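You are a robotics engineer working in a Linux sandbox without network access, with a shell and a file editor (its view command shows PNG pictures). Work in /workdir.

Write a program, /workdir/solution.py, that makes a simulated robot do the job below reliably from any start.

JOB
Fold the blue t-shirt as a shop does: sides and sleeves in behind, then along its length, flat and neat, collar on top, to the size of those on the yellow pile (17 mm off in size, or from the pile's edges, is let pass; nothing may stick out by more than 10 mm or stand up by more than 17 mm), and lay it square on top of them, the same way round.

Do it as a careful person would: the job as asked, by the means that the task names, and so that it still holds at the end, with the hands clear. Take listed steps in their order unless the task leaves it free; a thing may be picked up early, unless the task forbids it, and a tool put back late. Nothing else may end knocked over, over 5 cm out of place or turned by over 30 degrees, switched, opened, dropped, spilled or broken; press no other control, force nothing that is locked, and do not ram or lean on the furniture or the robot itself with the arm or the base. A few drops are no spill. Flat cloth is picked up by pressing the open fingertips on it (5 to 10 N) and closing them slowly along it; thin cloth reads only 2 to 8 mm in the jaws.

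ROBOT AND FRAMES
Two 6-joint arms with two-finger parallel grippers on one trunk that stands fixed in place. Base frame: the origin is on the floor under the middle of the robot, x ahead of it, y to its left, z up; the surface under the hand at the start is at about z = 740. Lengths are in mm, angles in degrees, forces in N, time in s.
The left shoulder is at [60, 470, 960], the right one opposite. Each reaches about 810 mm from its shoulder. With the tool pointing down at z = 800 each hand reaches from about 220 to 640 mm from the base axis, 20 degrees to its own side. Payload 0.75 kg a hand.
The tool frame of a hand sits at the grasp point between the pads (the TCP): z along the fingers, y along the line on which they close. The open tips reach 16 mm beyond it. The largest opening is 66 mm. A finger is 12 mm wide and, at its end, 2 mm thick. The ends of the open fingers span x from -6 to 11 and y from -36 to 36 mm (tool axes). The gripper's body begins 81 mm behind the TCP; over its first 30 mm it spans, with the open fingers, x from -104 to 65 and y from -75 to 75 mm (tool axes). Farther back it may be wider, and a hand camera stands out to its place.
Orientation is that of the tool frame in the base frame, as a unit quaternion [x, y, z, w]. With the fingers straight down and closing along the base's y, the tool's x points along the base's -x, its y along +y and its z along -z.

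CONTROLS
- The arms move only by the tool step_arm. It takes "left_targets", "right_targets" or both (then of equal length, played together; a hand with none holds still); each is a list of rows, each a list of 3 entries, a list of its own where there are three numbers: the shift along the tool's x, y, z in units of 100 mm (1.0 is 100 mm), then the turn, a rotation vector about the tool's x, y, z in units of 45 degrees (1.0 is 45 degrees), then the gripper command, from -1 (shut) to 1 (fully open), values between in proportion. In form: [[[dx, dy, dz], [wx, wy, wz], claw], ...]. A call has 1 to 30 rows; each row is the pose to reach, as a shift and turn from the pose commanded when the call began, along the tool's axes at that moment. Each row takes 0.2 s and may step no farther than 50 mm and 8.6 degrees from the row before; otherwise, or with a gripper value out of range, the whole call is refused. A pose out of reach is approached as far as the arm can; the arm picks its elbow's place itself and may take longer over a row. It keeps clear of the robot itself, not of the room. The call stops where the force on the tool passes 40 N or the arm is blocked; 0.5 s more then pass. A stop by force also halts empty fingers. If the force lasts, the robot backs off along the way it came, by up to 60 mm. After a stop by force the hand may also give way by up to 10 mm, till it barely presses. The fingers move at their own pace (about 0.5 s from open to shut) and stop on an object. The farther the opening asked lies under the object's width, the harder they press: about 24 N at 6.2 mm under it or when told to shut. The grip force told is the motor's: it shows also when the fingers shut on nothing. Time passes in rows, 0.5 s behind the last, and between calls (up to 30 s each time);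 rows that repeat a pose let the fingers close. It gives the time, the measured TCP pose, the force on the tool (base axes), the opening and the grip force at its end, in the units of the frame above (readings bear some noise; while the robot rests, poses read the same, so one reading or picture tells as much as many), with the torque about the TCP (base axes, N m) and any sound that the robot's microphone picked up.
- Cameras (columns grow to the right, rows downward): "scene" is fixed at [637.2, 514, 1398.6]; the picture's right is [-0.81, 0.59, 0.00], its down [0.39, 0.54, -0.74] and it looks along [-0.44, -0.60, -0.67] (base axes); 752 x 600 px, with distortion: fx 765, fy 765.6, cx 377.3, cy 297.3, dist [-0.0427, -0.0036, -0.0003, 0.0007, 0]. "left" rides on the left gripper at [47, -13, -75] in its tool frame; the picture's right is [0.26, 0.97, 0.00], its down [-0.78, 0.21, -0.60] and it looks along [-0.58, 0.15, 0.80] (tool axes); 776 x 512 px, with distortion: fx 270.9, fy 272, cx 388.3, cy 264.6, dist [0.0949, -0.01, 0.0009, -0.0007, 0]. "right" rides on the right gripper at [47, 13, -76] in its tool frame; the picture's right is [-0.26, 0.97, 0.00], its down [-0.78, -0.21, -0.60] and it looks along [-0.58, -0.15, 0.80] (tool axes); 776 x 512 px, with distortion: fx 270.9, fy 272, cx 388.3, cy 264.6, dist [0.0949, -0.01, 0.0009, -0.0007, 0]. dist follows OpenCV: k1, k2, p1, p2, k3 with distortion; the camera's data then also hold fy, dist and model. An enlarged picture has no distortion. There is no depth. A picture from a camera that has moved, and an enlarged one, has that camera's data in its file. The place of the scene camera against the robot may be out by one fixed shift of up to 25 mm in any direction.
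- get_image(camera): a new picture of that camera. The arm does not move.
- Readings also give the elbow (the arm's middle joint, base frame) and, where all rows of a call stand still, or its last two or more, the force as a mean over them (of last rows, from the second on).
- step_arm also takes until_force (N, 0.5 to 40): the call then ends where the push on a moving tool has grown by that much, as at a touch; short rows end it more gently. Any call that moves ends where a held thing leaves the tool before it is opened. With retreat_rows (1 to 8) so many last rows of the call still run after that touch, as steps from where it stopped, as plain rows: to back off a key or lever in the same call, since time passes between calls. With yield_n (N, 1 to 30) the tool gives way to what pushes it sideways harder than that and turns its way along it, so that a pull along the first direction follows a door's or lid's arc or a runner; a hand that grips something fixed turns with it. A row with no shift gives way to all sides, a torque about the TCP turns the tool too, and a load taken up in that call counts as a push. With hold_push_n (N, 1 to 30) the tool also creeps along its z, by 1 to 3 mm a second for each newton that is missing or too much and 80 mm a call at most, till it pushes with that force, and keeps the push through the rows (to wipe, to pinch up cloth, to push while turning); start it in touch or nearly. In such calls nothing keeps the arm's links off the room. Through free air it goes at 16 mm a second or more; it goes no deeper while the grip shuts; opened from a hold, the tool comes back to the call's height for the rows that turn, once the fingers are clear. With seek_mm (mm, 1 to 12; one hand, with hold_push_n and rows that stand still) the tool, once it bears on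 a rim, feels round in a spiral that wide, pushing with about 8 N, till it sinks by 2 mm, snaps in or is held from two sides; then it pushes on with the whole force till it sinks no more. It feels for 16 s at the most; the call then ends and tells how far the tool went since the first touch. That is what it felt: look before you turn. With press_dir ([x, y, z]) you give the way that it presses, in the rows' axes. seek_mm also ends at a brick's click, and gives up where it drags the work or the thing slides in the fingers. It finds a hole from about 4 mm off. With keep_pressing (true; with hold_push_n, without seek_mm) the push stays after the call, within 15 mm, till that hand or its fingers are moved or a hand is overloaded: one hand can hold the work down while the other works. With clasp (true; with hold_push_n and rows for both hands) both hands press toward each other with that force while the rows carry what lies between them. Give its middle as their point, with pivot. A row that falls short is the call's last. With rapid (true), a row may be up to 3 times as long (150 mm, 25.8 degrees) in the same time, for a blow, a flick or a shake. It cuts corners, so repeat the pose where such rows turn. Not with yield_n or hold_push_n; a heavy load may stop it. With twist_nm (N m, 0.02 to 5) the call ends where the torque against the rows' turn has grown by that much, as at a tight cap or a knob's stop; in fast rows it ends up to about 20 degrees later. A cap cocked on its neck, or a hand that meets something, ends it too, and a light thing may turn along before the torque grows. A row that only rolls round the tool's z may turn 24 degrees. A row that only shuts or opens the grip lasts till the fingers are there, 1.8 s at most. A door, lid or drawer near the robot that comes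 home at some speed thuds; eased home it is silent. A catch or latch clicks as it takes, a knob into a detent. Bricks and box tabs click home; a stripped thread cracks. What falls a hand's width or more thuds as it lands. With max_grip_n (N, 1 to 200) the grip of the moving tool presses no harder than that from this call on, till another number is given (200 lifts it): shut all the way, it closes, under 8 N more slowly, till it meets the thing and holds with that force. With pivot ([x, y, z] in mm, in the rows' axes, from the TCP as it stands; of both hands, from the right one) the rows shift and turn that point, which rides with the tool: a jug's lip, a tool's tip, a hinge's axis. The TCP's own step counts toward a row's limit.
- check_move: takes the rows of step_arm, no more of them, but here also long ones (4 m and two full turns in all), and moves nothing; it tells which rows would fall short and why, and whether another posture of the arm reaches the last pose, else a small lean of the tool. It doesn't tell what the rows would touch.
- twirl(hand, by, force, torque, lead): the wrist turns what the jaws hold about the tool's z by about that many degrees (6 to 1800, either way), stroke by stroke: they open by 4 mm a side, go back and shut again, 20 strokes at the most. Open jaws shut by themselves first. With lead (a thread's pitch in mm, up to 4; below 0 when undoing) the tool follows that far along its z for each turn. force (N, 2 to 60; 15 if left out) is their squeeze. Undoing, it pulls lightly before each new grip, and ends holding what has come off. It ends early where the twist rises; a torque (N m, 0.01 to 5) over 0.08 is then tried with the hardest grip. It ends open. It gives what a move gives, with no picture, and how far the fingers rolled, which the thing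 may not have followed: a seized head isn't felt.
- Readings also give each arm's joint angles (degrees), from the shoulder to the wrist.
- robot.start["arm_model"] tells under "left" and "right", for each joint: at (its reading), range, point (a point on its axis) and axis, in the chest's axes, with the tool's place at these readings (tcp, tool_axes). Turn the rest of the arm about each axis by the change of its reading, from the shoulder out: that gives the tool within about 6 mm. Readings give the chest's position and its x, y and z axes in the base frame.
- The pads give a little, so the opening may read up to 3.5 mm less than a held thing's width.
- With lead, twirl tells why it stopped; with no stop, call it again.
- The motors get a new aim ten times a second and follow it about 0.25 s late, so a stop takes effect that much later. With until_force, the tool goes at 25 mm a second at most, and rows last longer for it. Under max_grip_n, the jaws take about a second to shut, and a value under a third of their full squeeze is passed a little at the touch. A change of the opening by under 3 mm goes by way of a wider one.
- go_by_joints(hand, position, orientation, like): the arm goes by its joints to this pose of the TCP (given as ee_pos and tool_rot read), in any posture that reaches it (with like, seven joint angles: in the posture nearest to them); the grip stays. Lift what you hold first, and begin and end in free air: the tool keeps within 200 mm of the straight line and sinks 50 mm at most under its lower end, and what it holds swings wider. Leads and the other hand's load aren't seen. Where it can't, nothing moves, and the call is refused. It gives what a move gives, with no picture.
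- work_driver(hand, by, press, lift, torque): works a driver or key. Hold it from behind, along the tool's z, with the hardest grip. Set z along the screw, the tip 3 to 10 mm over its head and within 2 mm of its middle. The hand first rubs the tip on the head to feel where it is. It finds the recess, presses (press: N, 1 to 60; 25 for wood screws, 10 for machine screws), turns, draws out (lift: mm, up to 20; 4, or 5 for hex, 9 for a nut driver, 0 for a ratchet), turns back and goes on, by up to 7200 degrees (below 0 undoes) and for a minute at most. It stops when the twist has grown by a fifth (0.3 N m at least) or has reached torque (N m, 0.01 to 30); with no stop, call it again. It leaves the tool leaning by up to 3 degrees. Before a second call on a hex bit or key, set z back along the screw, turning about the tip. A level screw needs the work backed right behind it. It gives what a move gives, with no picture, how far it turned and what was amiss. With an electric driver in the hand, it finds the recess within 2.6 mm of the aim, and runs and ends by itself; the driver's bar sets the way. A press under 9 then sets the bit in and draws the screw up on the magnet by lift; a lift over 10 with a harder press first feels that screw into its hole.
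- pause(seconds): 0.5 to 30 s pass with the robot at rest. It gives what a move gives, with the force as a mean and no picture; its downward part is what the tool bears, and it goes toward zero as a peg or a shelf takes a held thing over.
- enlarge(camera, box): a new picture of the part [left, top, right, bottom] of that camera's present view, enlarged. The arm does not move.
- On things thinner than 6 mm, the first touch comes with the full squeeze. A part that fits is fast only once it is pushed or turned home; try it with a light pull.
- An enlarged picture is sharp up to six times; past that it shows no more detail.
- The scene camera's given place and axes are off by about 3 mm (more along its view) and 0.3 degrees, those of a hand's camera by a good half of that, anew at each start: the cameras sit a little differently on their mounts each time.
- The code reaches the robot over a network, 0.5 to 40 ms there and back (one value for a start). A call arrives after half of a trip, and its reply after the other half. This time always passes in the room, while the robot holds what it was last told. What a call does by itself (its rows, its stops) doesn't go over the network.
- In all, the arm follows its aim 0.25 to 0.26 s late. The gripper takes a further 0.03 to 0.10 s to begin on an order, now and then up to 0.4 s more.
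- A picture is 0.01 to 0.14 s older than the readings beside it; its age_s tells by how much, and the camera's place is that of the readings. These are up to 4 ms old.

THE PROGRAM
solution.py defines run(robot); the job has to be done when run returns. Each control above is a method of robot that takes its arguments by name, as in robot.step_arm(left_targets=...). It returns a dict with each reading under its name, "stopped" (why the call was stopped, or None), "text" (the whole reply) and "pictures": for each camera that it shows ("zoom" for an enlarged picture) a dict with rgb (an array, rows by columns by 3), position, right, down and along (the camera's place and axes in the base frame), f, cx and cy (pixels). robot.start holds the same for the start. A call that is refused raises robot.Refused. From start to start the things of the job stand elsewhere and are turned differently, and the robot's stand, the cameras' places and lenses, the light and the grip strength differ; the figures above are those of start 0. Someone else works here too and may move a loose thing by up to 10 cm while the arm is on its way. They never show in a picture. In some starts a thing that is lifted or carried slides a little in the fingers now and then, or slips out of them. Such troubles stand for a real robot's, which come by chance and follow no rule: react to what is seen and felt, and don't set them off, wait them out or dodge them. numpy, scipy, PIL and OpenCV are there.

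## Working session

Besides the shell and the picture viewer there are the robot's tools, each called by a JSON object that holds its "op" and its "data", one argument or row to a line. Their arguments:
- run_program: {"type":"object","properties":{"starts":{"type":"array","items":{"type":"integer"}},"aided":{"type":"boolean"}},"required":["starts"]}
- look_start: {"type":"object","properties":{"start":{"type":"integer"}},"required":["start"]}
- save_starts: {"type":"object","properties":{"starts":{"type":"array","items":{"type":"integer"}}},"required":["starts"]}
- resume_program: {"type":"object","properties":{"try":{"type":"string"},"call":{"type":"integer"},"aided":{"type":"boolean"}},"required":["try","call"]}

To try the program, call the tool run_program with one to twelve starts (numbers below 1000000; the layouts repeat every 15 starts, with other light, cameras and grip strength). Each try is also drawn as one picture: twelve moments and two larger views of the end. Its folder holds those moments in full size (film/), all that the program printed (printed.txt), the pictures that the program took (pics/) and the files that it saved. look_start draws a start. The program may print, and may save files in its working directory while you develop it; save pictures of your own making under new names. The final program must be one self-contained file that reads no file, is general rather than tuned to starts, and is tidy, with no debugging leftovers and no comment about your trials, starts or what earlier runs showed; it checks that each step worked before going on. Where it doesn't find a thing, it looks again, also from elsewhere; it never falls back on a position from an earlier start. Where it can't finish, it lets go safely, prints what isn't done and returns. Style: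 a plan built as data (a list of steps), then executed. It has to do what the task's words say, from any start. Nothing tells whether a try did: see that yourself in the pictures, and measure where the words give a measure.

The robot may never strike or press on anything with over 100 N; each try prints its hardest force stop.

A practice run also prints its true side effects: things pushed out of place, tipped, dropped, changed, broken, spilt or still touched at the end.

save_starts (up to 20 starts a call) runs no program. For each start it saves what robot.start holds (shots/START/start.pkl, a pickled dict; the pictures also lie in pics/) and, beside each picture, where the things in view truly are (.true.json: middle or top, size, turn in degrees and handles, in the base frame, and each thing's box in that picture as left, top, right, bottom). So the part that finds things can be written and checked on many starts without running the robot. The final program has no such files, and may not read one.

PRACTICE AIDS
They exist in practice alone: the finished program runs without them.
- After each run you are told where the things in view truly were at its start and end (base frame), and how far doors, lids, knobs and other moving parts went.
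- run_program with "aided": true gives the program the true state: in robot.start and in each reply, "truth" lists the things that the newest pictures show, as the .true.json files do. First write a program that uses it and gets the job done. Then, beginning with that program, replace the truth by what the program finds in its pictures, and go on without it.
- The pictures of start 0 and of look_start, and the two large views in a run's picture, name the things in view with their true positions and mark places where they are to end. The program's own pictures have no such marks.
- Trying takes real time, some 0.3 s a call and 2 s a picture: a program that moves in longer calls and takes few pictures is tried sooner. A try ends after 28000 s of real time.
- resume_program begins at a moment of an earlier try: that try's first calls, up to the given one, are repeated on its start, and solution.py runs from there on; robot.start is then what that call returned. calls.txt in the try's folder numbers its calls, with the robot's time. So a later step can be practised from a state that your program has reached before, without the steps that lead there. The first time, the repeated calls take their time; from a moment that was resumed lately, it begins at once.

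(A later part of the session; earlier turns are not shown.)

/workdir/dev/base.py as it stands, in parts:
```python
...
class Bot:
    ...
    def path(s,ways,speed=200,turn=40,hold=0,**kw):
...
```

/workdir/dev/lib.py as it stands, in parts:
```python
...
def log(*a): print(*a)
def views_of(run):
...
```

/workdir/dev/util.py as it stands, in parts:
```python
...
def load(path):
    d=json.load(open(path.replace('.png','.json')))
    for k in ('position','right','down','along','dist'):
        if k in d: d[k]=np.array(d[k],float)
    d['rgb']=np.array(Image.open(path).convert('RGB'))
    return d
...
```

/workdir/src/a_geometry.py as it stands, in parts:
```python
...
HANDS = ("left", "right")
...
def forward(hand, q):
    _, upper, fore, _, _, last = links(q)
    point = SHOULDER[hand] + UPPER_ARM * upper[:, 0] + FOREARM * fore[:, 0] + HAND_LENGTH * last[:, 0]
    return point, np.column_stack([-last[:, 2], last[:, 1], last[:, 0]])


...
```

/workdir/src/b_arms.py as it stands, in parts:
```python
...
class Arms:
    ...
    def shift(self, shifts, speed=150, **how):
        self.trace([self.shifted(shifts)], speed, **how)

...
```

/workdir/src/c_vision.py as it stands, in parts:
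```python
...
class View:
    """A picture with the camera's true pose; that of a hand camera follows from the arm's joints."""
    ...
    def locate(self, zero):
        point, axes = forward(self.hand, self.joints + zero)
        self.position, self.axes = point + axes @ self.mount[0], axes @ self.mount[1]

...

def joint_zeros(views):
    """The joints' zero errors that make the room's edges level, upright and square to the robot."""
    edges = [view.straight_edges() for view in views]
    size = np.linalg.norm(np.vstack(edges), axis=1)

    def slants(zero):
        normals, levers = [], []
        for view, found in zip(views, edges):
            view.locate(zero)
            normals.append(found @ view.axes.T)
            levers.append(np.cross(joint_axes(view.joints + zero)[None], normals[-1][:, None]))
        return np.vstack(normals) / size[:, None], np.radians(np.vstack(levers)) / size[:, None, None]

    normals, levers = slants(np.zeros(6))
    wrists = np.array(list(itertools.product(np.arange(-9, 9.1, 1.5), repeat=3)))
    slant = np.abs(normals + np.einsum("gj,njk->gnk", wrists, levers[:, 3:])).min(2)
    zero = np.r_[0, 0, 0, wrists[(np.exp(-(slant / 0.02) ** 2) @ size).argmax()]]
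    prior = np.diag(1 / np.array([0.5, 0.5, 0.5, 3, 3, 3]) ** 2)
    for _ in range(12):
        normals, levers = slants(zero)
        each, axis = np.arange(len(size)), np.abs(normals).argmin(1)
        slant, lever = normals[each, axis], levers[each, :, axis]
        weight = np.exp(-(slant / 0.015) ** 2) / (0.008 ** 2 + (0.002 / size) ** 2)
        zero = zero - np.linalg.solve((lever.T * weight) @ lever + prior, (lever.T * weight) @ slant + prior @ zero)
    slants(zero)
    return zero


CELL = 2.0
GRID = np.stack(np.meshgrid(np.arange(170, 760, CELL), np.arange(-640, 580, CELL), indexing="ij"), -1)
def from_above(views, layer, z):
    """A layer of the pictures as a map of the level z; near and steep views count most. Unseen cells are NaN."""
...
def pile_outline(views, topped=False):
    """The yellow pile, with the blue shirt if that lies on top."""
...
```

View /workdir/view/a.png

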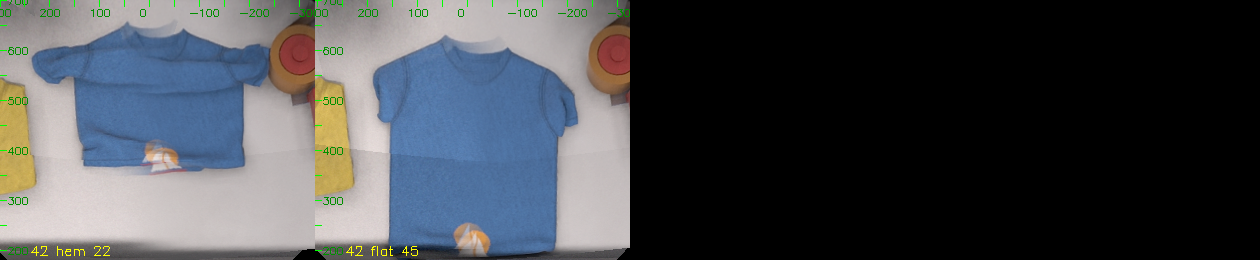

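View /workdir/view/b.png

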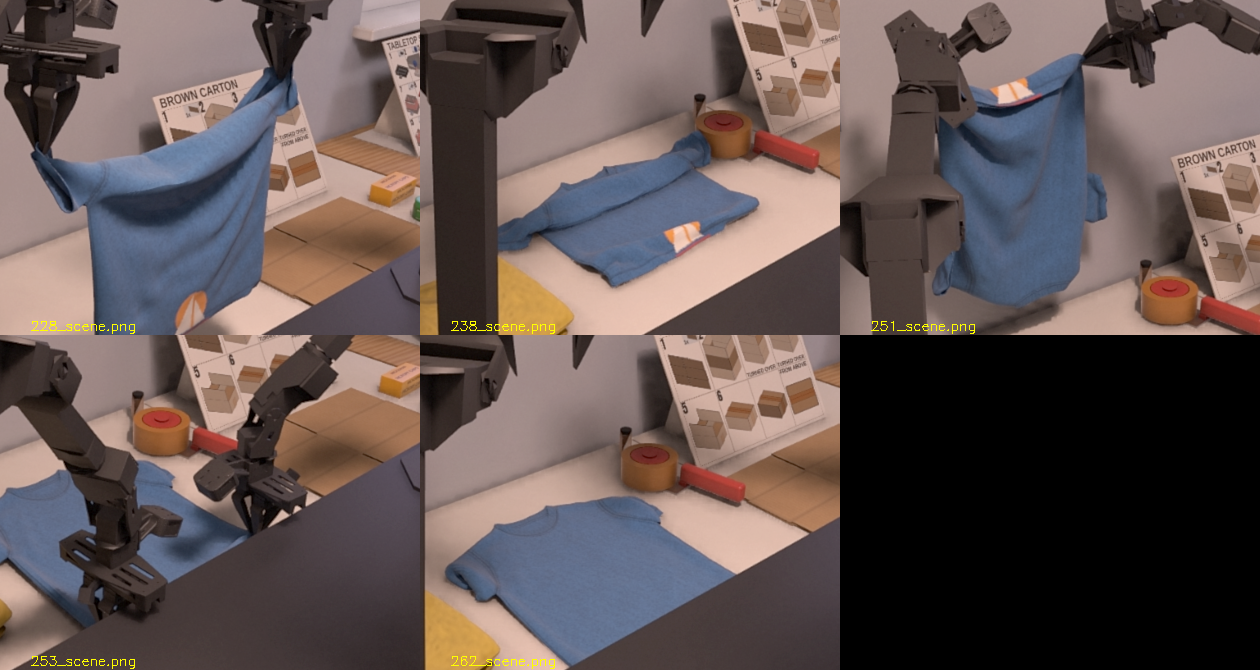

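```bash
cd /workdir; nproc; for d in $(ls runs | grep -E "^(08[5-9]|09[0-9]|10[0-9])"); do l=$(grep -o "t=[0-9.]* r=[0-9]*" runs/$d/log.txt | tail -1); echo "$d $l $(stat -c %y runs/$d/log.txt | cut -c12-19)"; done | tail -60; grep -h -A3 "^pile " runs/*/log.txt | grep "^pile\|^peek pile" | sed 's/peek pile.*\] \[(/   truth (/' | paste - - | sort -u | tail -40
```

```text
2
085_start7 t=304.9 r=81 06:32:59
086_start7 t=291.4 r=20 06:35:21
087_start7 t=361.2 r=269 06:41:29
088_start7 t=340.9 r=187 06:59:36
089_start7 t=214.4 r=80 07:04:35
090_start7 t=314.3 r=338 07:12:07
091_start7 t=333.9 r=169 07:23:22
092_start7 t=340.8 r=131 07:35:10
093_start7 t=255.9 r=367 07:49:19
094_start7 t=306.0 r=337 08:13:15
095_start7 t=351.5 r=184 08:19:06
096_start7 t=305.9 r=14 08:22:24
097_start7 t=357.8 r=167 08:26:13
098_start7 t=343.1 r=152 08:36:37
099_start7 t=329.1 r=88 08:43:31
100_start7 t=352.2 r=182 08:47:56
101_start30 t=73.5 r=175 08:55:47
101_start34 t=521.9 r=1605 09:19:37
101_start38 t=538.1 r=1671 09:20:42
101_start42 t=524.7 r=1637 09:20:07
102_start42 t=496.3 r=824 09:57:09
103_start42 t=537.9 r=757 10:15:05
104_start42 t=342.9 r=190 10:24:47
pile [397. 223.] 0.0 [216. 184.]	   truth ([401.0, 227.0], -91.0)]
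pile [399.5 254.2] 0.7 [217.7 183.6]	   truth ([404.0, 259.0], -90.0)]
pile [404.6 243. ] -3.4 [219.1 183.9]	   truth ([411.0, 251.0], -93.0)]
pile [404.7 243.5] -3.5 [219.2 181.5]	   truth ([411.0, 251.0], -94.0)]
pile [404.9 243.1] -3.5 [218.7 182.1]	   truth ([411.0, 251.0], -94.0)]
pile [405.3 353.1] -8.9 [221.3 181.6]	   truth ([396.0, 341.0], -99.0)]
pile [407.9 321.8] 6.3 [249.1 196.8]	   truth ([391.0, 310.0], -87.0)]
pile [410.2 326.4] 7.1 [219.8 180.9]	   truth ([410.0, 312.0], -83.0)]
pile [411.2 326.5] 7.7 [217.3 181.2]	   truth ([410.0, 312.0], -83.0)]
pile [411.5 325.4] 7.3 [217.7 185.1]	   truth ([410.0, 312.0], -83.0)]
pile [411.9 326.8] 6.9 [217.7 180.9]	   truth ([410.0, 312.0], -83.0)]
pile [412.  337.3] 3.8 [217.3 178.8]	   truth ([415.0, 335.0], -86.0)]
pile [412.2 335.6] 4.6 [218.3 182.8]	   truth ([415.0, 335.0], -86.0)]
pile [412.3 335.9] 4.5 [218.3 181.3]	   truth ([415.0, 335.0], -86.0)]
pile [412.7 325.5] 7.4 [218.  183.5]	   truth ([410.0, 312.0], -83.0)]
pile [415.7 338.8] 3.6 [217.6 183.1]	   truth ([415.0, 335.0], -86.0)]
pile [418.4 108.5] 6.6 [216.2 180.1]	   truth ([421.0, 109.0], -83.0)]
pile [419.1 106.3] 6.7 [215.1 180.6]	   truth ([422.0, 106.0], -83.0)]
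pile [420.3 140. ] 2.3 [217.8 180.9]	   truth ([430.0, 144.0], -87.0)]
pile [420.4 103.1] 8.1 [214.7 181.6]	   truth ([424.0, 104.0], -82.0)]
pile [421.6 137.3] 3.5 [217.6 180.9]	   truth ([431.0, 142.0], -86.0)]
pile [422.1 101.4] 8.1 [215.3 181.3]	   truth ([425.0, 102.0], -82.0)]
pile [422.5 134.8] 4.5 [218.2 181.5]	   truth ([432.0, 140.0], -86.0)]
pile [422.9 134. ] 4.5 [217.7 180.5]	   truth ([433.0, 138.0], -85.0)]
pile [423.  133.2] 4.6 [217.2 182.8]	   truth ([433.0, 138.0], -85.0)]
pile [423.4 100.2] 8.5 [215.8 181.3]	   truth ([426.0, 100.0], -81.0)]
pile [443.9 190.3] 6.7 [216.6 181.4]	   truth ([448.0, 196.0], -85.0)]
pile [444.3 189.4] 6.3 [217.1 183.1]	   truth ([449.0, 193.0], -84.0)]
pile [446.3 185.5] 7.1 [220.3 182.6]	   truth ([451.0, 189.0], -83.0)]
pile [447.  186.6] 7.1 [217.6 181.1]	   truth ([451.0, 189.0], -83.0)]
pile [447.3 186.4] 6.5 [218.1 183.6]	   truth ([451.0, 190.0], -83.0)]
pile [457. 249.] 0.0 [220. 184.]	   truth ([461.0, 254.0], -90.0)]
pile [470.1 234.6] -6.0 [221.  181.8]	   truth ([476.0, 224.0], -97.0)]
pile [470.2 234.4] -6.1 [220.9 181.8]	   truth ([476.0, 224.0], -97.0)]
pile [471.2 265.8] -11.7 [219.3 183.5]	   truth ([469.0, 265.0], -102.0)]
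pile [511.3 160.3] 7.1 [218.1 184.3]	   truth ([518.0, 160.0], -83.0)]
pile [511.9 158.7] 8.4 [216.5 187.7]	   truth ([520.0, 159.0], -82.0)]
pile [513.  157.9] 8.6 [217.7 186.1]	   truth ([521.0, 157.0], -81.0)]
pile [515.5 157.6] 10.6 [218.4 185.4]	   truth ([523.0, 156.0], -80.0)]
pile [516.  156.8] 11.3 [218.1 184.8]	   truth ([524.0, 155.0], -79.0)]
```

```bash
cd /workdir; python3 - <<'E'
import json,glob,re
for s in range(15):
    fs=sorted(glob.glob(f'shots/{s}/pics/*scene*.true.json'))
    if not fs: continue
    J=json.load(open(fs[0])); J=J if isinstance(J,list) else J['things']
    Y=[(t['centre'],t['yaw']) for t in J if 'yellow' in t['name']]
    print(s,Y)
E
cat dev/lib.py; cat dev/bs.py; cat dev/ov.py
```

```text
0 [([415.0, 335.0, 771.0], -86.0), ([428.0, 342.0, 750.0], -89.0)]
1 [([396.0, 341.0, 771.0], -99.0), ([406.0, 338.0, 750.0], -102.0)]
2 [([524.0, 155.0, 771.0], -79.0), ([534.0, 167.0, 750.0], -82.0)]
3 [([398.0, 260.0, 771.0], -103.0), ([407.0, 259.0, 750.0], -105.0)]
4 [([451.0, 189.0, 771.0], -83.0), ([463.0, 199.0, 750.0], -85.0)]
5 [([433.0, 138.0, 771.0], -85.0), ([445.0, 146.0, 750.0], -88.0)]
6 [([469.0, 265.0, 771.0], -102.0), ([478.0, 264.0, 750.0], -105.0)]
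7 [([399.0, 338.0, 771.0], -90.0), ([409.0, 341.0, 750.0], -93.0)]
8 [([411.0, 251.0, 771.0], -94.0), ([421.0, 250.0, 750.0], -96.0)]
9 [([423.0, 314.0, 771.0], -88.0), ([433.0, 318.0, 750.0], -90.0)]
10 [([384.0, 95.0, 771.0], -91.0), ([394.0, 97.0, 750.0], -94.0)]
11 [([426.0, 100.0, 771.0], -81.0), ([438.0, 111.0, 750.0], -84.0)]
12 [([410.0, 312.0, 771.0], -83.0), ([421.0, 322.0, 750.0], -85.0)]
13 [([476.0, 224.0, 771.0], -97.0), ([486.0, 221.0, 750.0], -99.0)]
14 [([429.0, 345.0, 771.0], -98.0), ([439.0, 342.0, 750.0], -101.0)]
import sys,os,glob,json,re,numpy as np,cv2,runpy
from PIL import Image
sys.path.insert(0,'/workdir/dev')
from util import load,save
_c=os.getcwd(); os.chdir('/tmp')
exec(''.join(open(f).read() for f in sorted(glob.glob('/workdir/src/*.py'))))
os.chdir(_c)
def log(*a): print(*a)
def views_of(run):
    "views of a try, from its log"
    L=[(m.group(1),int(m.group(2)),json.loads(m.group(3))) for m in re.finditer(r'look (\w+) (\d+) (.*)',open(run+'/log.txt').read())]
    fs=sorted(f for f in glob.glob(run+'/pics/*.png') if re.search(r'\d_(left|right).png',f))[-len(L):]
    V=[]
    for f,(h,n,(q,z)) in zip(fs,L):
        assert h in f,(f,h)
        v=View(load(f),h,np.array(q),np.array(z)); v.n=n; v.f=f; V.append(v)
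    return V
def top(v,z=742,xr=(170,720),yr=(-450,450),s=1.5,dim=True):
    xs=np.arange(xr[1],xr[0],-s); ys=np.arange(yr[1],yr[0],-s)
    P=np.stack(list(np.meshgrid(xs,ys,indexing='ij'))+[np.full((len(xs),len(ys)),z)],-1)
    c,r,ok=v.project(P); im=cv2.remap(v.rgb,np.float32(c),np.float32(r),cv2.INTER_LINEAR)
    if dim: im[~ok]=im[~ok]//2
    for x in range(200,800,100): cv2.line(im,(0,int((xr[1]-x)/s)),(8,int((xr[1]-x)/s)),(0,255,0)); cv2.putText(im,str(x),(9,int((xr[1]-x)/s)+4),0,.35,(0,255,0))
    for y in range(-600,700,100): cv2.line(im,(int((yr[1]-y)/s),0),(int((yr[1]-y)/s),8),(0,255,0)); cv2.putText(im,str(y),(int((yr[1]-y)/s)-10,18),0,.35,(0,255,0))
    return im
def raw(v,k=.5): return cv2.resize(v.rgb[::-1,::-1],None,fx=k,fy=k,interpolation=cv2.INTER_AREA)
def sheet(ims,cols,out='/workdir/view/a.png',names=None):
    w=max(i.shape[1] for i in ims); h=max(i.shape[0] for i in ims); M=np.zeros((h*((len(ims)+cols-1)//cols),w*cols,3),np.uint8)
    for i,im in enumerate(ims):
        im=np.ascontiguousarray(im)
        if names: cv2.putText(im,str(names[i]),(30,im.shape[0]-5),0,.45,(255,255,0),1)
        M[(i//cols)*h:(i//cols)*h+im.shape[0],(i%cols)*w:(i%cols)*w+im.shape[1]]=im
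    save(M,out)
def mosaic(vs,z=750,s=1.5,size=(335,420),yc=None,x1=700):
    if yc is None:
        try: yc=GRID[shirt_map(vs,z)][:,1].mean()
        except Setback: yc=0
    xs=x1-s*np.arange(size[0]); ys=yc+s*size[1]/2-s*np.arange(size[1])
    Pn=np.stack(list(np.meshgrid(xs,ys,indexing='ij'))+[np.full(size,z)],-1); T=np.zeros(size+(3,)); W=np.zeros(size)
    for v in vs:
        c,r,ok=v.project(Pn); d=np.linalg.norm(Pn-v.position,axis=-1); w=ok*((v.position[2]-z)/d)**30/d**2
        T+=w[...,None]*cv2.remap(v.rgb,np.float32(c),np.float32(r),cv2.INTER_CUBIC); W+=w
    im=np.uint8(T/np.maximum(W,1e-300)[...,None])
    for x in range(200,800,50): cv2.line(im,(0,int((x1-x)/s)),(6,int((x1-x)/s)),(0,255,0)); x%100 or cv2.putText(im,str(x),(7,int((x1-x)/s)+4),0,.35,(0,120,0))
    for y in range(-600,700,50): cv2.line(im,(int((ys[0]-y)/s),0),(int((ys[0]-y)/s),6),(0,255,0)); y%100 or cv2.putText(im,str(y),(int((ys[0]-y)/s)-10,16),0,.35,(0,120,0))
    return im
"batch summary: python3 dev/bs.py [prefix]"
import sys,os,re,glob
p=sys.argv[1] if len(sys.argv)>1 else sorted(os.listdir('/workdir/runs'))[-1][:3]
S=dict(calibrate='cal',make_room='room',pick_up='pick',take_diagonal='diag',take_sleeves='slv',lay_by_sleeves='layS',take_hem='hem',lay_by_hem='layH',check_face='face',fold_left_sleeve='fL',fold_right_sleeve='fR',fold_sides='sides',fold_length='len',draw_pile_near='draw',lay_on_pile='lay',put_pile_back='back',recover='REC')
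for r in sorted(glob.glob(f'/workdir/runs/{p}_*'),key=lambda r:int(r.split('start')[1])):
    o=[]
    for l in open(r+'/log.txt'):
        w=l.split()
        if l.startswith('====='): o.append(S.get(w[1],w[1])+(f"@{float(w[5]):.0f}" if w[1] in('check_face','end','put_pile_back','recover') and len(w)>5 else ''))
        elif l.startswith('span'): o.append(w[1].split('.')[0])
        elif l.startswith('SETBACK'): o.append('<'+' '.join(w[1:])[:60]+'>')
    pr=open(r+'/printed.txt').read()
    print(r.split('start')[1],' '.join(o),('CRASH '+pr[-300:]) if 'Traceback' in pr else '')
"python3 dev/ov.py PREFIX [kinds] : top views of each overlook (hem, flat) in a batch"
import sys; sys.path.insert(0,'/workdir/dev')
from lib import *
kinds=sys.argv[2].split(',') if len(sys.argv)>2 else ['hem','flat']
ims,N=[],[]
for run in sorted(glob.glob('/workdir/runs/'+sys.argv[1]+'*')):
    V=views_of(run); k=0
    for l in open(run+'/log.txt'):
        if l.startswith('  look'): k+=1
        if l.split()[0] in kinds:
            n=2 if l.split()[0] in('done','pile') else 1 if l.startswith('far') else 4
            ims.append(mosaic(V[k-n:k],792 if l.startswith('done') else 748,s=1.1 if l.startswith('done') else 2,size=(260,315),x1=int(GRID[shirt_map(V[k-n:k],792)][:,0].mean()+143) if l.startswith('done') else 700)); N.append(run.split('start')[1]+' '+l.split()[0]+' '+str(V[k-1].n))
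sheet([np.uint8(255*(i/255.)**.75) for i in ims[:16]],4,names=N)
```

```bash
cd /workdir; cat > dev/reg.py <<'E'
import sys; sys.path.insert(0,'/workdir/dev')
from lib import *
def lk(a,b):
    "shift of b that matches a"
    tot=np.zeros(2)
    for s in (5,3,2,2):
        bb=ndimage.shift(np.nan_to_num(b),tot,order=1); ok=~np.isnan(a)&(ndimage.shift(np.float32(~np.isnan(b)),tot,order=1)>.99)
        w=ndimage.binary_erosion(ok,iterations=2*s)
        A,B=ndimage.gaussian_filter(np.nan_to_num(a),s),ndimage.gaussian_filter(bb,s)
        G=np.stack(np.gradient((A+B)/2),-1)[w]; tot+=np.linalg.solve(G.T@G+1e-2*np.eye(2),G.T@(B-A)[w])
    return tot*CELL
for run in sys.argv[1:]:
    run='/workdir/runs/'+run; V=views_of(run); k=0
    for l in open(run+'/log.txt'):
        if l.startswith('  look'): k+=1
        if l.split()[0] in ('flat','hem'):
            M=[from_above([v],View.cloth,746) for v in V[k-4:k]]
            print(run[-12:],l.split()[0],[lk(M[0],m).round() for m in M[1:]])
E
python3 dev/reg.py 104_start42 103_start42 101_start34 101_start38 094_start7 090_start7 2>&1 | tail -30
```

```text
/104_start42 hem [array([17., 14.]), array([0., 4.]), array([21., 13.])]
/104_start42 flat [array([22., 10.]), array([6., 2.]), array([25.,  9.])]
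/103_start42 hem [array([19., 14.]), array([3., 3.]), array([24., 11.])]
/103_start42 flat [array([24., 10.]), array([8., 1.]), array([27.,  9.])]
/103_start42 flat [array([24., 10.]), array([7., 0.]), array([31., 12.])]
/103_start42 flat [array([24.,  9.]), array([7., 0.]), array([31., 13.])]
/101_start34 hem [array([-13.,  -5.]), array([ 1., -1.]), array([-13.,  -6.])]
/101_start34 hem [array([-14.,  -6.]), array([1., 1.]), array([-13.,  -6.])]
/101_start34 flat [array([-15.,  -6.]), array([0., 0.]), array([-14.,  -7.])]
/101_start34 hem [array([-15.,  -7.]), array([ 1., -0.]), array([-14., -11.])]
/101_start34 flat [array([-15.,  -8.]), array([0., 0.]), array([-13.,  -6.])]
/101_start38 hem [array([-11.,  -1.]), array([4., 0.]), array([-7., -3.])]
/101_start38 hem [array([-10.,  -6.]), array([ 6., -3.]), array([-7., -7.])]
/101_start38 hem [array([-11.,  -7.]), array([ 2., -1.]), array([-6., -4.])]
/101_start38 flat [array([-12.,  -5.]), array([ 6., -3.]), array([-8., -7.])]
s/094_start7 flat [array([-3.,  2.]), array([0., 0.]), array([-3., -1.])]
s/094_start7 flat [array([-2.,  0.]), array([-0.,  0.]), array([-2., -2.])]
s/094_start7 flat [array([-3., -0.]), array([-0., -0.]), array([-2., -2.])]
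s/090_start7 flat [array([-3.,  2.]), array([-0., -0.]), array([-3., -0.])]
s/090_start7 flat [array([-3.,  1.]), array([1., 0.]), array([-2.,  0.])]
s/090_start7 flat [array([-2., -1.]), array([ 0., -0.]), array([-1., -3.])]
```

```bash
cd /workdir; cat > dev/cal2.py <<'E'
import sys; sys.path.insert(0,'/workdir/dev')
from lib import *
import inspect
TR={0:(415,335),1:(396,341),2:(524,155),3:(398,260),4:(451,189),5:(433,138),6:(469,265),7:(399,338),8:(411,251),9:(423,314),10:(384,95),11:(426,100),12:(410,312),13:(476,224),14:(429,345)}
src=open('/workdir/src/c_vision.py').read(); src=src[src.index('def joint_zeros'):src.index('CELL = 2')].replace('np.array([0.5, 0.5, 0.5, 3, 3, 3])','np.array(PR)')
exec(src)
seen={}
for run in sorted(glob.glob('/workdir/runs/*'))[::-1]:
    s=int(run.split('start')[1])
    if s in seen or not os.path.exists(run+'/log.txt'): continue
    L=open(run+'/log.txt').read()
    if not L.startswith('===== calibrate') or '\npile ' not in L: continue
    seen[s]=run
print(seen.keys())
for s,run in sorted(seen.items()):
    try: V=views_of(run)
    except Exception as e: print(s,'ERR'); continue
    k=0
    for l in open(run+'/log.txt'):
        if l.startswith('  look'): k+=1
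        if l.startswith('pile '): break
    o=[]
    for PR in ([.5,.5,.5,3,3,3],[1.5,.5,.5,3,3,3],[4,.5,.5,3,3,3],[1.5,1.5,1.5,3,3,3]):
        z=joint_zeros([v for v in V[:10] if v.hand=='left'])
        for v in V[k-2:k]: v.locate(z)
        o.append(f"{z.round(1)} {(pile_outline(V[k-2:k]).centre-TR[s%15]).round()}")
    print(s,k,' | '.join(o),flush=True)
E
time python3 dev/cal2.py
```

```text
dict_keys([42, 38, 34, 30, 28, 27, 26, 25, 23, 21, 20, 19, 18, 17, 16, 15])
15 12 [ 0.1  0.1  0.1  0.8 -0.2  1.2] [-3.  1.] | [ 0.2  0.1  0.1  0.8 -0.2  1.2] [-3.  1.] | [ 0.2  0.1  0.1  0.8 -0.2  1.2] [-3.  1.] | [ 0.2  0.1  0.1  0.8 -0.3  1.2] [-3.  1.]
16 12 [-1.  -0.1 -0.1  6.1 -2.2 -0.2] [ 9. 12.] | [-1.3 -0.  -0.   6.1 -2.3 -0.5] [ 8. 10.] | [-1.4 -0.  -0.   6.1 -2.3 -0.6] [ 8. 10.] | [-1.3 -0.  -0.   6.1 -2.3 -0.5] [ 8. 10.]
17 12 [ 0.5  0.2  0.2 -1.1  0.7 -0.7] [-8.  2.] | [ 0.6  0.1  0.1 -1.1  0.7 -0.6] [-7.  3.] | [ 0.6  0.1  0.1 -1.1  0.7 -0.6] [-7.  3.] | [ 0.6  0.1  0.1 -1.1  0.7 -0.6] [-7.  3.]
18 12 [ 0.1  0.1  0.1  1.5  0.5 -1.3] [-3.  6.] | [ 0.1  0.   0.   1.5  0.5 -1.3] [-3.  6.] | [ 0.1  0.   0.   1.5  0.5 -1.3] [-3.  6.] | [ 0.1  0.1  0.1  1.5  0.5 -1.3] [-3.  6.]
19 12 [ 0.7  0.1  0.1 -2.4 -0.1  0.5] [-4. -2.] | [ 0.9  0.1  0.1 -2.4 -0.1  0.6] [-3. -1.] | [ 0.9  0.1  0.1 -2.4 -0.1  0.7] [-2. -0.] | [ 0.9  0.1  0.1 -2.4 -0.1  0.6] [-3. -1.]
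20 12 [ 0.5  0.   0.  -3.3  1.1 -1.2] [-10.  -4.] | [ 0.7 -0.  -0.  -3.2  1.1 -1. ] [-8. -3.] | [ 0.8 -0.  -0.  -3.2  1.1 -1. ] [-8. -3.] | [ 0.7 -0.  -0.  -3.2  1.1 -1. ] [-8. -3.]
21 12 [ 0.5  0.   0.  -1.4 -1.7 -0.3] [2. 1.] | [ 0.6 -0.  -0.  -1.3 -1.7 -0.1] [3. 2.] | [ 0.6 -0.  -0.  -1.3 -1.7 -0.1] [3. 2.] | [ 0.6 -0.  -0.  -1.3 -1.7 -0.1] [3. 2.]
23 12 [ 1.  -0.2 -0.2 -5.9  0.1 -3.5] [-6. -8.] | [ 1.4 -0.3 -0.3 -5.8  0.2 -3.1] [-4. -6.] | [ 1.4 -0.3 -0.3 -5.8  0.2 -3.1] [-4. -5.] | [ 1.4 -0.3 -0.3 -5.8  0.3 -3.1] [-4. -5.]
25 12 [ 0.2 -0.  -0.  -1.  -1.8 -0.9] [2. 0.] | [ 0.3 -0.  -0.  -1.  -1.8 -0.8] [2. 0.] | [ 0.3 -0.  -0.  -1.  -1.8 -0.8] [2. 0.] | [ 0.3 -0.1 -0.1 -1.  -1.8 -0.8] [2. 0.]
26 12 [ 0.1  0.2  0.2  0.7 -0.4 -2.5] [-3.  0.] | [ 0.2  0.2  0.2  0.7 -0.4 -2.5] [-2.  0.] | [ 0.2  0.2  0.2  0.7 -0.4 -2.5] [-2.  0.] | [ 0.1  0.3  0.3  0.7 -0.5 -2.6] [-2. -0.]
27 12 [-0.9 -0.1 -0.1  6.3  0.5  2.4] [ 0. 14.] | [-1.2 -0.1 -0.1  6.3  0.5  2.2] [-1. 12.] | [-1.3 -0.1 -0.1  6.3  0.5  2.1] [-2. 12.] | [-1.2 -0.1 -0.1  6.3  0.5  2.2] [-1. 13.]
28 12 [-0.7 -0.1 -0.1  4.5  2.5 -3.4] [-6. 10.] | [-0.9 -0.  -0.   4.5  2.5 -3.6] [-7.  9.] | [-0.9 -0.  -0.   4.5  2.5 -3.6] [-8.  8.] | [-0.9 -0.  -0.   4.5  2.5 -3.6] [-7.  9.]
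30 12 [ 0.1  0.1  0.1  0.8 -0.3  0.9] [1. 4.] | [ 0.1  0.1  0.1  0.8 -0.3  0.9] [1. 3.] | [ 0.1  0.1  0.1  0.8 -0.3  0.9] [1. 3.] | [ 0.1  0.1  0.1  0.8 -0.3  0.9] [1. 4.]
34 12 [ 0.6 -0.1 -0.1 -2.4  0.   0.3] [-5. -3.] | [ 0.8 -0.1 -0.1 -2.4  0.1  0.5] [-3. -2.] | [ 0.8 -0.1 -0.1 -2.4  0.1  0.5] [-3. -2.] | [ 0.8 -0.1 -0.1 -2.4  0.1  0.5] [-3. -2.]
38 12 [ 1.3 -0.1 -0.1 -5.7 -0.1 -3.5] [-6. -7.] | [ 1.8 -0.2 -0.2 -5.6  0.1 -3.1] [-4. -5.] | [ 1.8 -0.2 -0.2 -5.6  0.1 -3. ] [-4. -4.] | [ 1.8 -0.2 -0.2 -5.7  0.1 -3.1] [-5. -5.]
42 12 [-0.8 -0.  -0.   6.5  0.2  2.4] [ 1. 14.] | [-1.2  0.   0.   6.4  0.2  2.1] [-0. 13.] | [-1.2  0.   0.   6.4  0.1  2.1] [-0. 12.] | [-1.2  0.   0.   6.4  0.1  2.1] [-0. 13.]
real	0m29.876s
user	0m35.407s
sys	0m1.164s
```

```bash
cd /workdir; cat > dev/cal3.py <<'E'
import sys; sys.path.insert(0,'/workdir/dev')
from lib import *
exec(open('/workdir/dev/reg.py').read().split('for run in')[0])
TR={0:(415,335),1:(396,341),2:(524,155),3:(398,260),4:(451,189),5:(433,138),6:(469,265),7:(399,338),8:(411,251),9:(423,314),10:(384,95),11:(426,100),12:(410,312),13:(476,224),14:(429,345)}
seen={}
for run in sorted(glob.glob('/workdir/runs/*'))[::-1]:
    s=int(run.split('start')[1])
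    if s in seen or not os.path.exists(run+'/log.txt'): continue
    L=open(run+'/log.txt').read()
    if not L.startswith('===== calibrate') or '\npile ' not in L: continue
    seen[s]=run
def loc(v,z,d):
    p0,a0=forward(v.hand,v.joints); _,a=forward(v.hand,v.joints+z)
    p=p0-d*a0[:,2]+d*a[:,2]; v.position,v.axes=p+a@v.mount[0],a@v.mount[1]
DS=(0,40,80,120,160)
E,F=[],[]
for s,run in sorted(seen.items()):
    V=views_of(run); k=0; kp=kh=None
    for l in open(run+'/log.txt'):
        if l.startswith('  look'): k+=1
        if l.startswith('pile ') and kp is None: kp=k
        if l.startswith(('hem ','flat ')) and kh is None: kh=k
    Z={h:joint_zeros([v for v in V[:10] if v.hand==h]) for h in HANDS}
    e,f=[],[]
    for d in DS:
        for v in V[kp-2:kp]: loc(v,Z['left'],d)
        e.append(pile_outline(V[kp-2:kp]).centre-TR[s%15])
        if kh:
            for v in V[kh-4:kh]: loc(v,Z[v.hand],d)
            f.append(lk(from_above(V[kh-4:kh:2],View.cloth,750),from_above(V[kh-3:kh:2],View.cloth,750)))
    print(s,Z['left'].round(1),Z['right'].round(1),np.round(e).tolist(),'|',np.round(f).tolist(),flush=True); E.append(e)
    if f: F.append(f)
print('pile mean',np.mean(E,0).round(1).tolist(),'sd',np.std(E,0).round(1).tolist())
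print('LR mean',np.mean(F,0).round(1).tolist(),'sd',np.std(F,0).round(1).tolist())
E
time python3 dev/cal3.py | sed 's/\.0//g'
```

```text
15 [ 0.1  0.1  0.1  0.8 -0.2  1.2] [ 0.2 -0.  -0.  -1.9 -0.6 -2. ] [[-5, -2], [-4, -1], [-4, 0], [-4, 0], [-4, 1]] | []
16 [-1.  -0.1 -0.1  6.1 -2.2 -0.2] [ 0.3  0.1  0.1 -1.4 -0.2  1. ] [[-4, 2], [0, 5], [3, 8], [7, 11], [9, 14]] | [[-1, 7], [3, 9], [6, 11], [9, 13], [12, 15]]
17 [ 0.5  0.2  0.2 -1.1  0.7 -0.7] [-0.4 -0.1 -0.1  0.5 -1.6  0.2] [[-5, 0], [-6, 0], [-7, 0], [-8, 1], [-9, 1]] | []
18 [ 0.1  0.1  0.1  1.5  0.5 -1.3] [ 0.3  0.2  0.2 -2.7 -1.3  0.9] [[-5, 2], [-5, 2], [-4, 3], [-4, 4], [-4, 5]] | [[-1, 5], [-2, 7], [-3, 9], [-5, 11], [-6, 13]]
19 [ 0.7  0.1  0.1 -2.4 -0.1  0.5] [ 0.1  0.2  0.2  0.  -3.1  0.2] [[-2, 0], [-3, -1], [-5, -2], [-6, -3], [-7, -4]] | [[2, 10], [-1, 8], [-4, 7], [-7, 5], [-9, 3]]
20 [ 0.5  0.   0.  -3.3  1.1 -1.2] [ 0.3  0.1  0.1 -2.1  1.3 -1. ] [[-2, -2], [-4, -3], [-6, -3], [-9, -5], [-10, -5]] | []
21 [ 0.5  0.   0.  -1.4 -1.7 -0.3] [ 0.5  0.   0.  -1.2 -1.1 -7.5] [[-3, 5], [-2, 4], [-1, 3], [-1, 1], [-1, -1]] | [[3, 6], [2, 5], [1, 4], [0, 2], [-1, 1]]
23 [ 1.  -0.2 -0.2 -5.9  0.1 -3.5] [ 0.5 -0.1 -0.1 -3.2 -0.3  1.5] [[2, 1], [-1, -1], [-3, -4], [-5, -8], [-7, -9]] | []
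25 [ 0.2 -0.  -0.  -1.  -1.8 -0.9] [-0.  -0.1 -0.1 -0.1  0.7 -1.9] [[-1, 6], [-1, 4], [-1, 4], [-1, 2], [0, 0]] | []
26 [ 0.1  0.2  0.2  0.7 -0.4 -2.5] [-0.4 -0.  -0.   2.  -1.3 -2.4] [[-5, -1], [-5, -1], [-5, -1], [-4, 0], [-4, 1]] | []
27 [-0.9 -0.1 -0.1  6.3  0.5  2.4] [-0.4  0.2  0.2  0.6  1.9 -0.1] [[-5, -0], [-3, 3], [-2, 7], [0, 11], [2, 15]] | []
28 [-0.7 -0.1 -0.1  4.5  2.5 -3.4] [ 0.6 -0.1 -0.1 -3.5  1.8  3.4] [[-5, -2], [-5, 0], [-4, 4], [-4, 7], [-3, 11]] | [[0, -5], [1, 1], [2, 7], [3, 13], [4, 19]]
30 [ 0.1  0.1  0.1  0.8 -0.3  0.9] [ 0.3 -0.1 -0.1 -1.7 -0.6 -1.9] [[-0, 1], [-1, 1], [-0, 2], [0, 3], [0, 3]] | []
34 [ 0.6 -0.1 -0.1 -2.4  0.   0.3] [-0.   0.1  0.1 -0.1 -2.9 -0. ] [[-2, -1], [-3, -2], [-4, -4], [-5, -4], [-7, -6]] | [[-3, 5], [-6, 3], [-9, 1], [-11, -1], [-14, -3]]
38 [ 1.3 -0.1 -0.1 -5.7 -0.1 -3.5] [ 0.5 -0.1 -0.1 -3.2 -0.5  1.6] [[0, 0], [-2, -2], [-5, -4], [-7, -7], [-10, -11]] | [[2, 3], [-3, 2], [-7, 1], [-12, 0], [-16, -1]]
42 [-0.8 -0.  -0.   6.5  0.2  2.4] [-0.1  0.2  0.2  0.6  1.6  0.5] [[-5, -1], [-3, 3], [-1, 7], [1, 11], [2, 15]] | [[5, -5], [10, -1], [14, 2], [18, 6], [22, 10]]
pile mean [[-2.9, 0.6], [-3, 0.8], [-3, 1.2], [-3.1, 1.6], [-3.3, 1.9]] sd [[2.2, 2.3], [1.8, 2.4], [2.6, 4], [3.8, 6], [5, 8.1]]
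LR mean [[0.9, 3.5], [0.5, 4.4], [-0, 5.3], [-0.5, 6.2], [-1, 7.1]] sd [[2.5, 5.2], [4.3, 3.5], [6.9, 3.5], [9.7, 5.2], [12.5, 7.6]]
real	0m27.159s
user	0m29.733s
sys	0m0.896s
```

```bash
cd /workdir; grep -n "zero\|\.sent" src/*.py | grep -v "c_vision" | cut -c1-170; cat build.py
```

```text
src/b_arms.py:5:    """Both arms, moved in true poses: the joints' zero errors are taken out of aims and readings."""
src/b_arms.py:12:        self.zero = {hand: np.zeros(6) for hand in HANDS}
src/b_arms.py:13:        self.sent = {hand: self.read_joints(hand) for hand in HANDS}
src/b_arms.py:26:        return forward(hand, self.read_joints(hand) + self.zero[hand])
src/b_arms.py:32:        return forward(hand, self.sent[hand] + self.zero[hand])
src/b_arms.py:51:        self.sent[hand] = q
src/b_arms.py:53:            self.sent[hand] = self.read_joints(hand)
src/b_arms.py:59:        self.sent[hand] = inverse(hand, *self.read_pose(hand), self.read_joints(hand)[3])
src/b_arms.py:62:            self.go_by_joints(hand, self.sent[hand])
src/b_arms.py:73:                origin, frame = forward(hand, self.sent[hand])
src/b_arms.py:76:                    point, axes = forward(hand, q - self.zero[hand])
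src/b_arms.py:82:                self.sent[hand], self.jaws[hand] = track[-1][0] - self.zero[hand], track[-1][1]
src/b_arms.py:98:            poses = [forward(hand, q - self.zero[hand]) for q in path]
src/b_arms.py:123:            if abs(self.read_joints(hand)[3]) > 90 or abs(self.read_joints(hand)[3] - self.sent[hand][3]) > 60:
src/b_arms.py:124:                self.go_by_joints(hand, easy_inverse(hand, *goal) - self.zero[hand])
src/b_arms.py:127:                return self.follow({hand: np.linspace(self.sent[hand] + self.zero[hand], easy_inverse(hand, *goal), 40)
src/b_arms.py:133:                    self.go_by_joints(hand, easy_inverse(hand, *goal) - self.zero[hand])
src/b_arms.py:143:            paths[hand] = joint_path(hand, self.sent[hand] + self.zero[hand], poses)
src/b_arms.py:167:        log('  look', hand, self.robot._n, json.dumps([self.read_joints(hand).tolist(), self.zero[hand].round(2).tolist()]))  #dbg
src/b_arms.py:168:        return View(reply["pictures"][hand], hand, self.read_joints(hand), self.zero[hand])
src/d_skills.py:32:            arms.play({hand: [(arms.sent[hand] + arms.zero[hand], arms.jaws[hand] * part) for part in (*parts, 0)]
src/e_steps.py:30:        arms.zero[hand] = joint_zeros(views[hand])
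src/e_steps.py:34:    log('zero', arms.zero, 'bound', job.right_bound, job.near_edge, job.left_edge, job.pile.centre)  #dbg
src/e_steps.py:229:    def station(inward, height, shift=np.zeros(3)):
src/f_plan.py:55:        pickle.dump(({k: (vars(v) if k in ('pile', 'strip') and v else v) for k, v in vars(job).items() if k != 'arms'}, dict({k: getattr(job.arms, k) fo
"python3 build.py [--final] extra.py ...: joins src/*.py (and the extras) into solution.py"
import sys,glob,re
final='--final' in sys.argv; extra=[a for a in sys.argv[1:] if not a.startswith('--')]
t=''.join(open(f).read() for f in sorted(glob.glob('/workdir/src/*.py'))+extra)
if final: t=''.join(l for l in t.splitlines(True) if not l.rstrip().endswith('#dbg'))
open('/workdir/solution.py','w').write(t.rstrip()+'\n')
```

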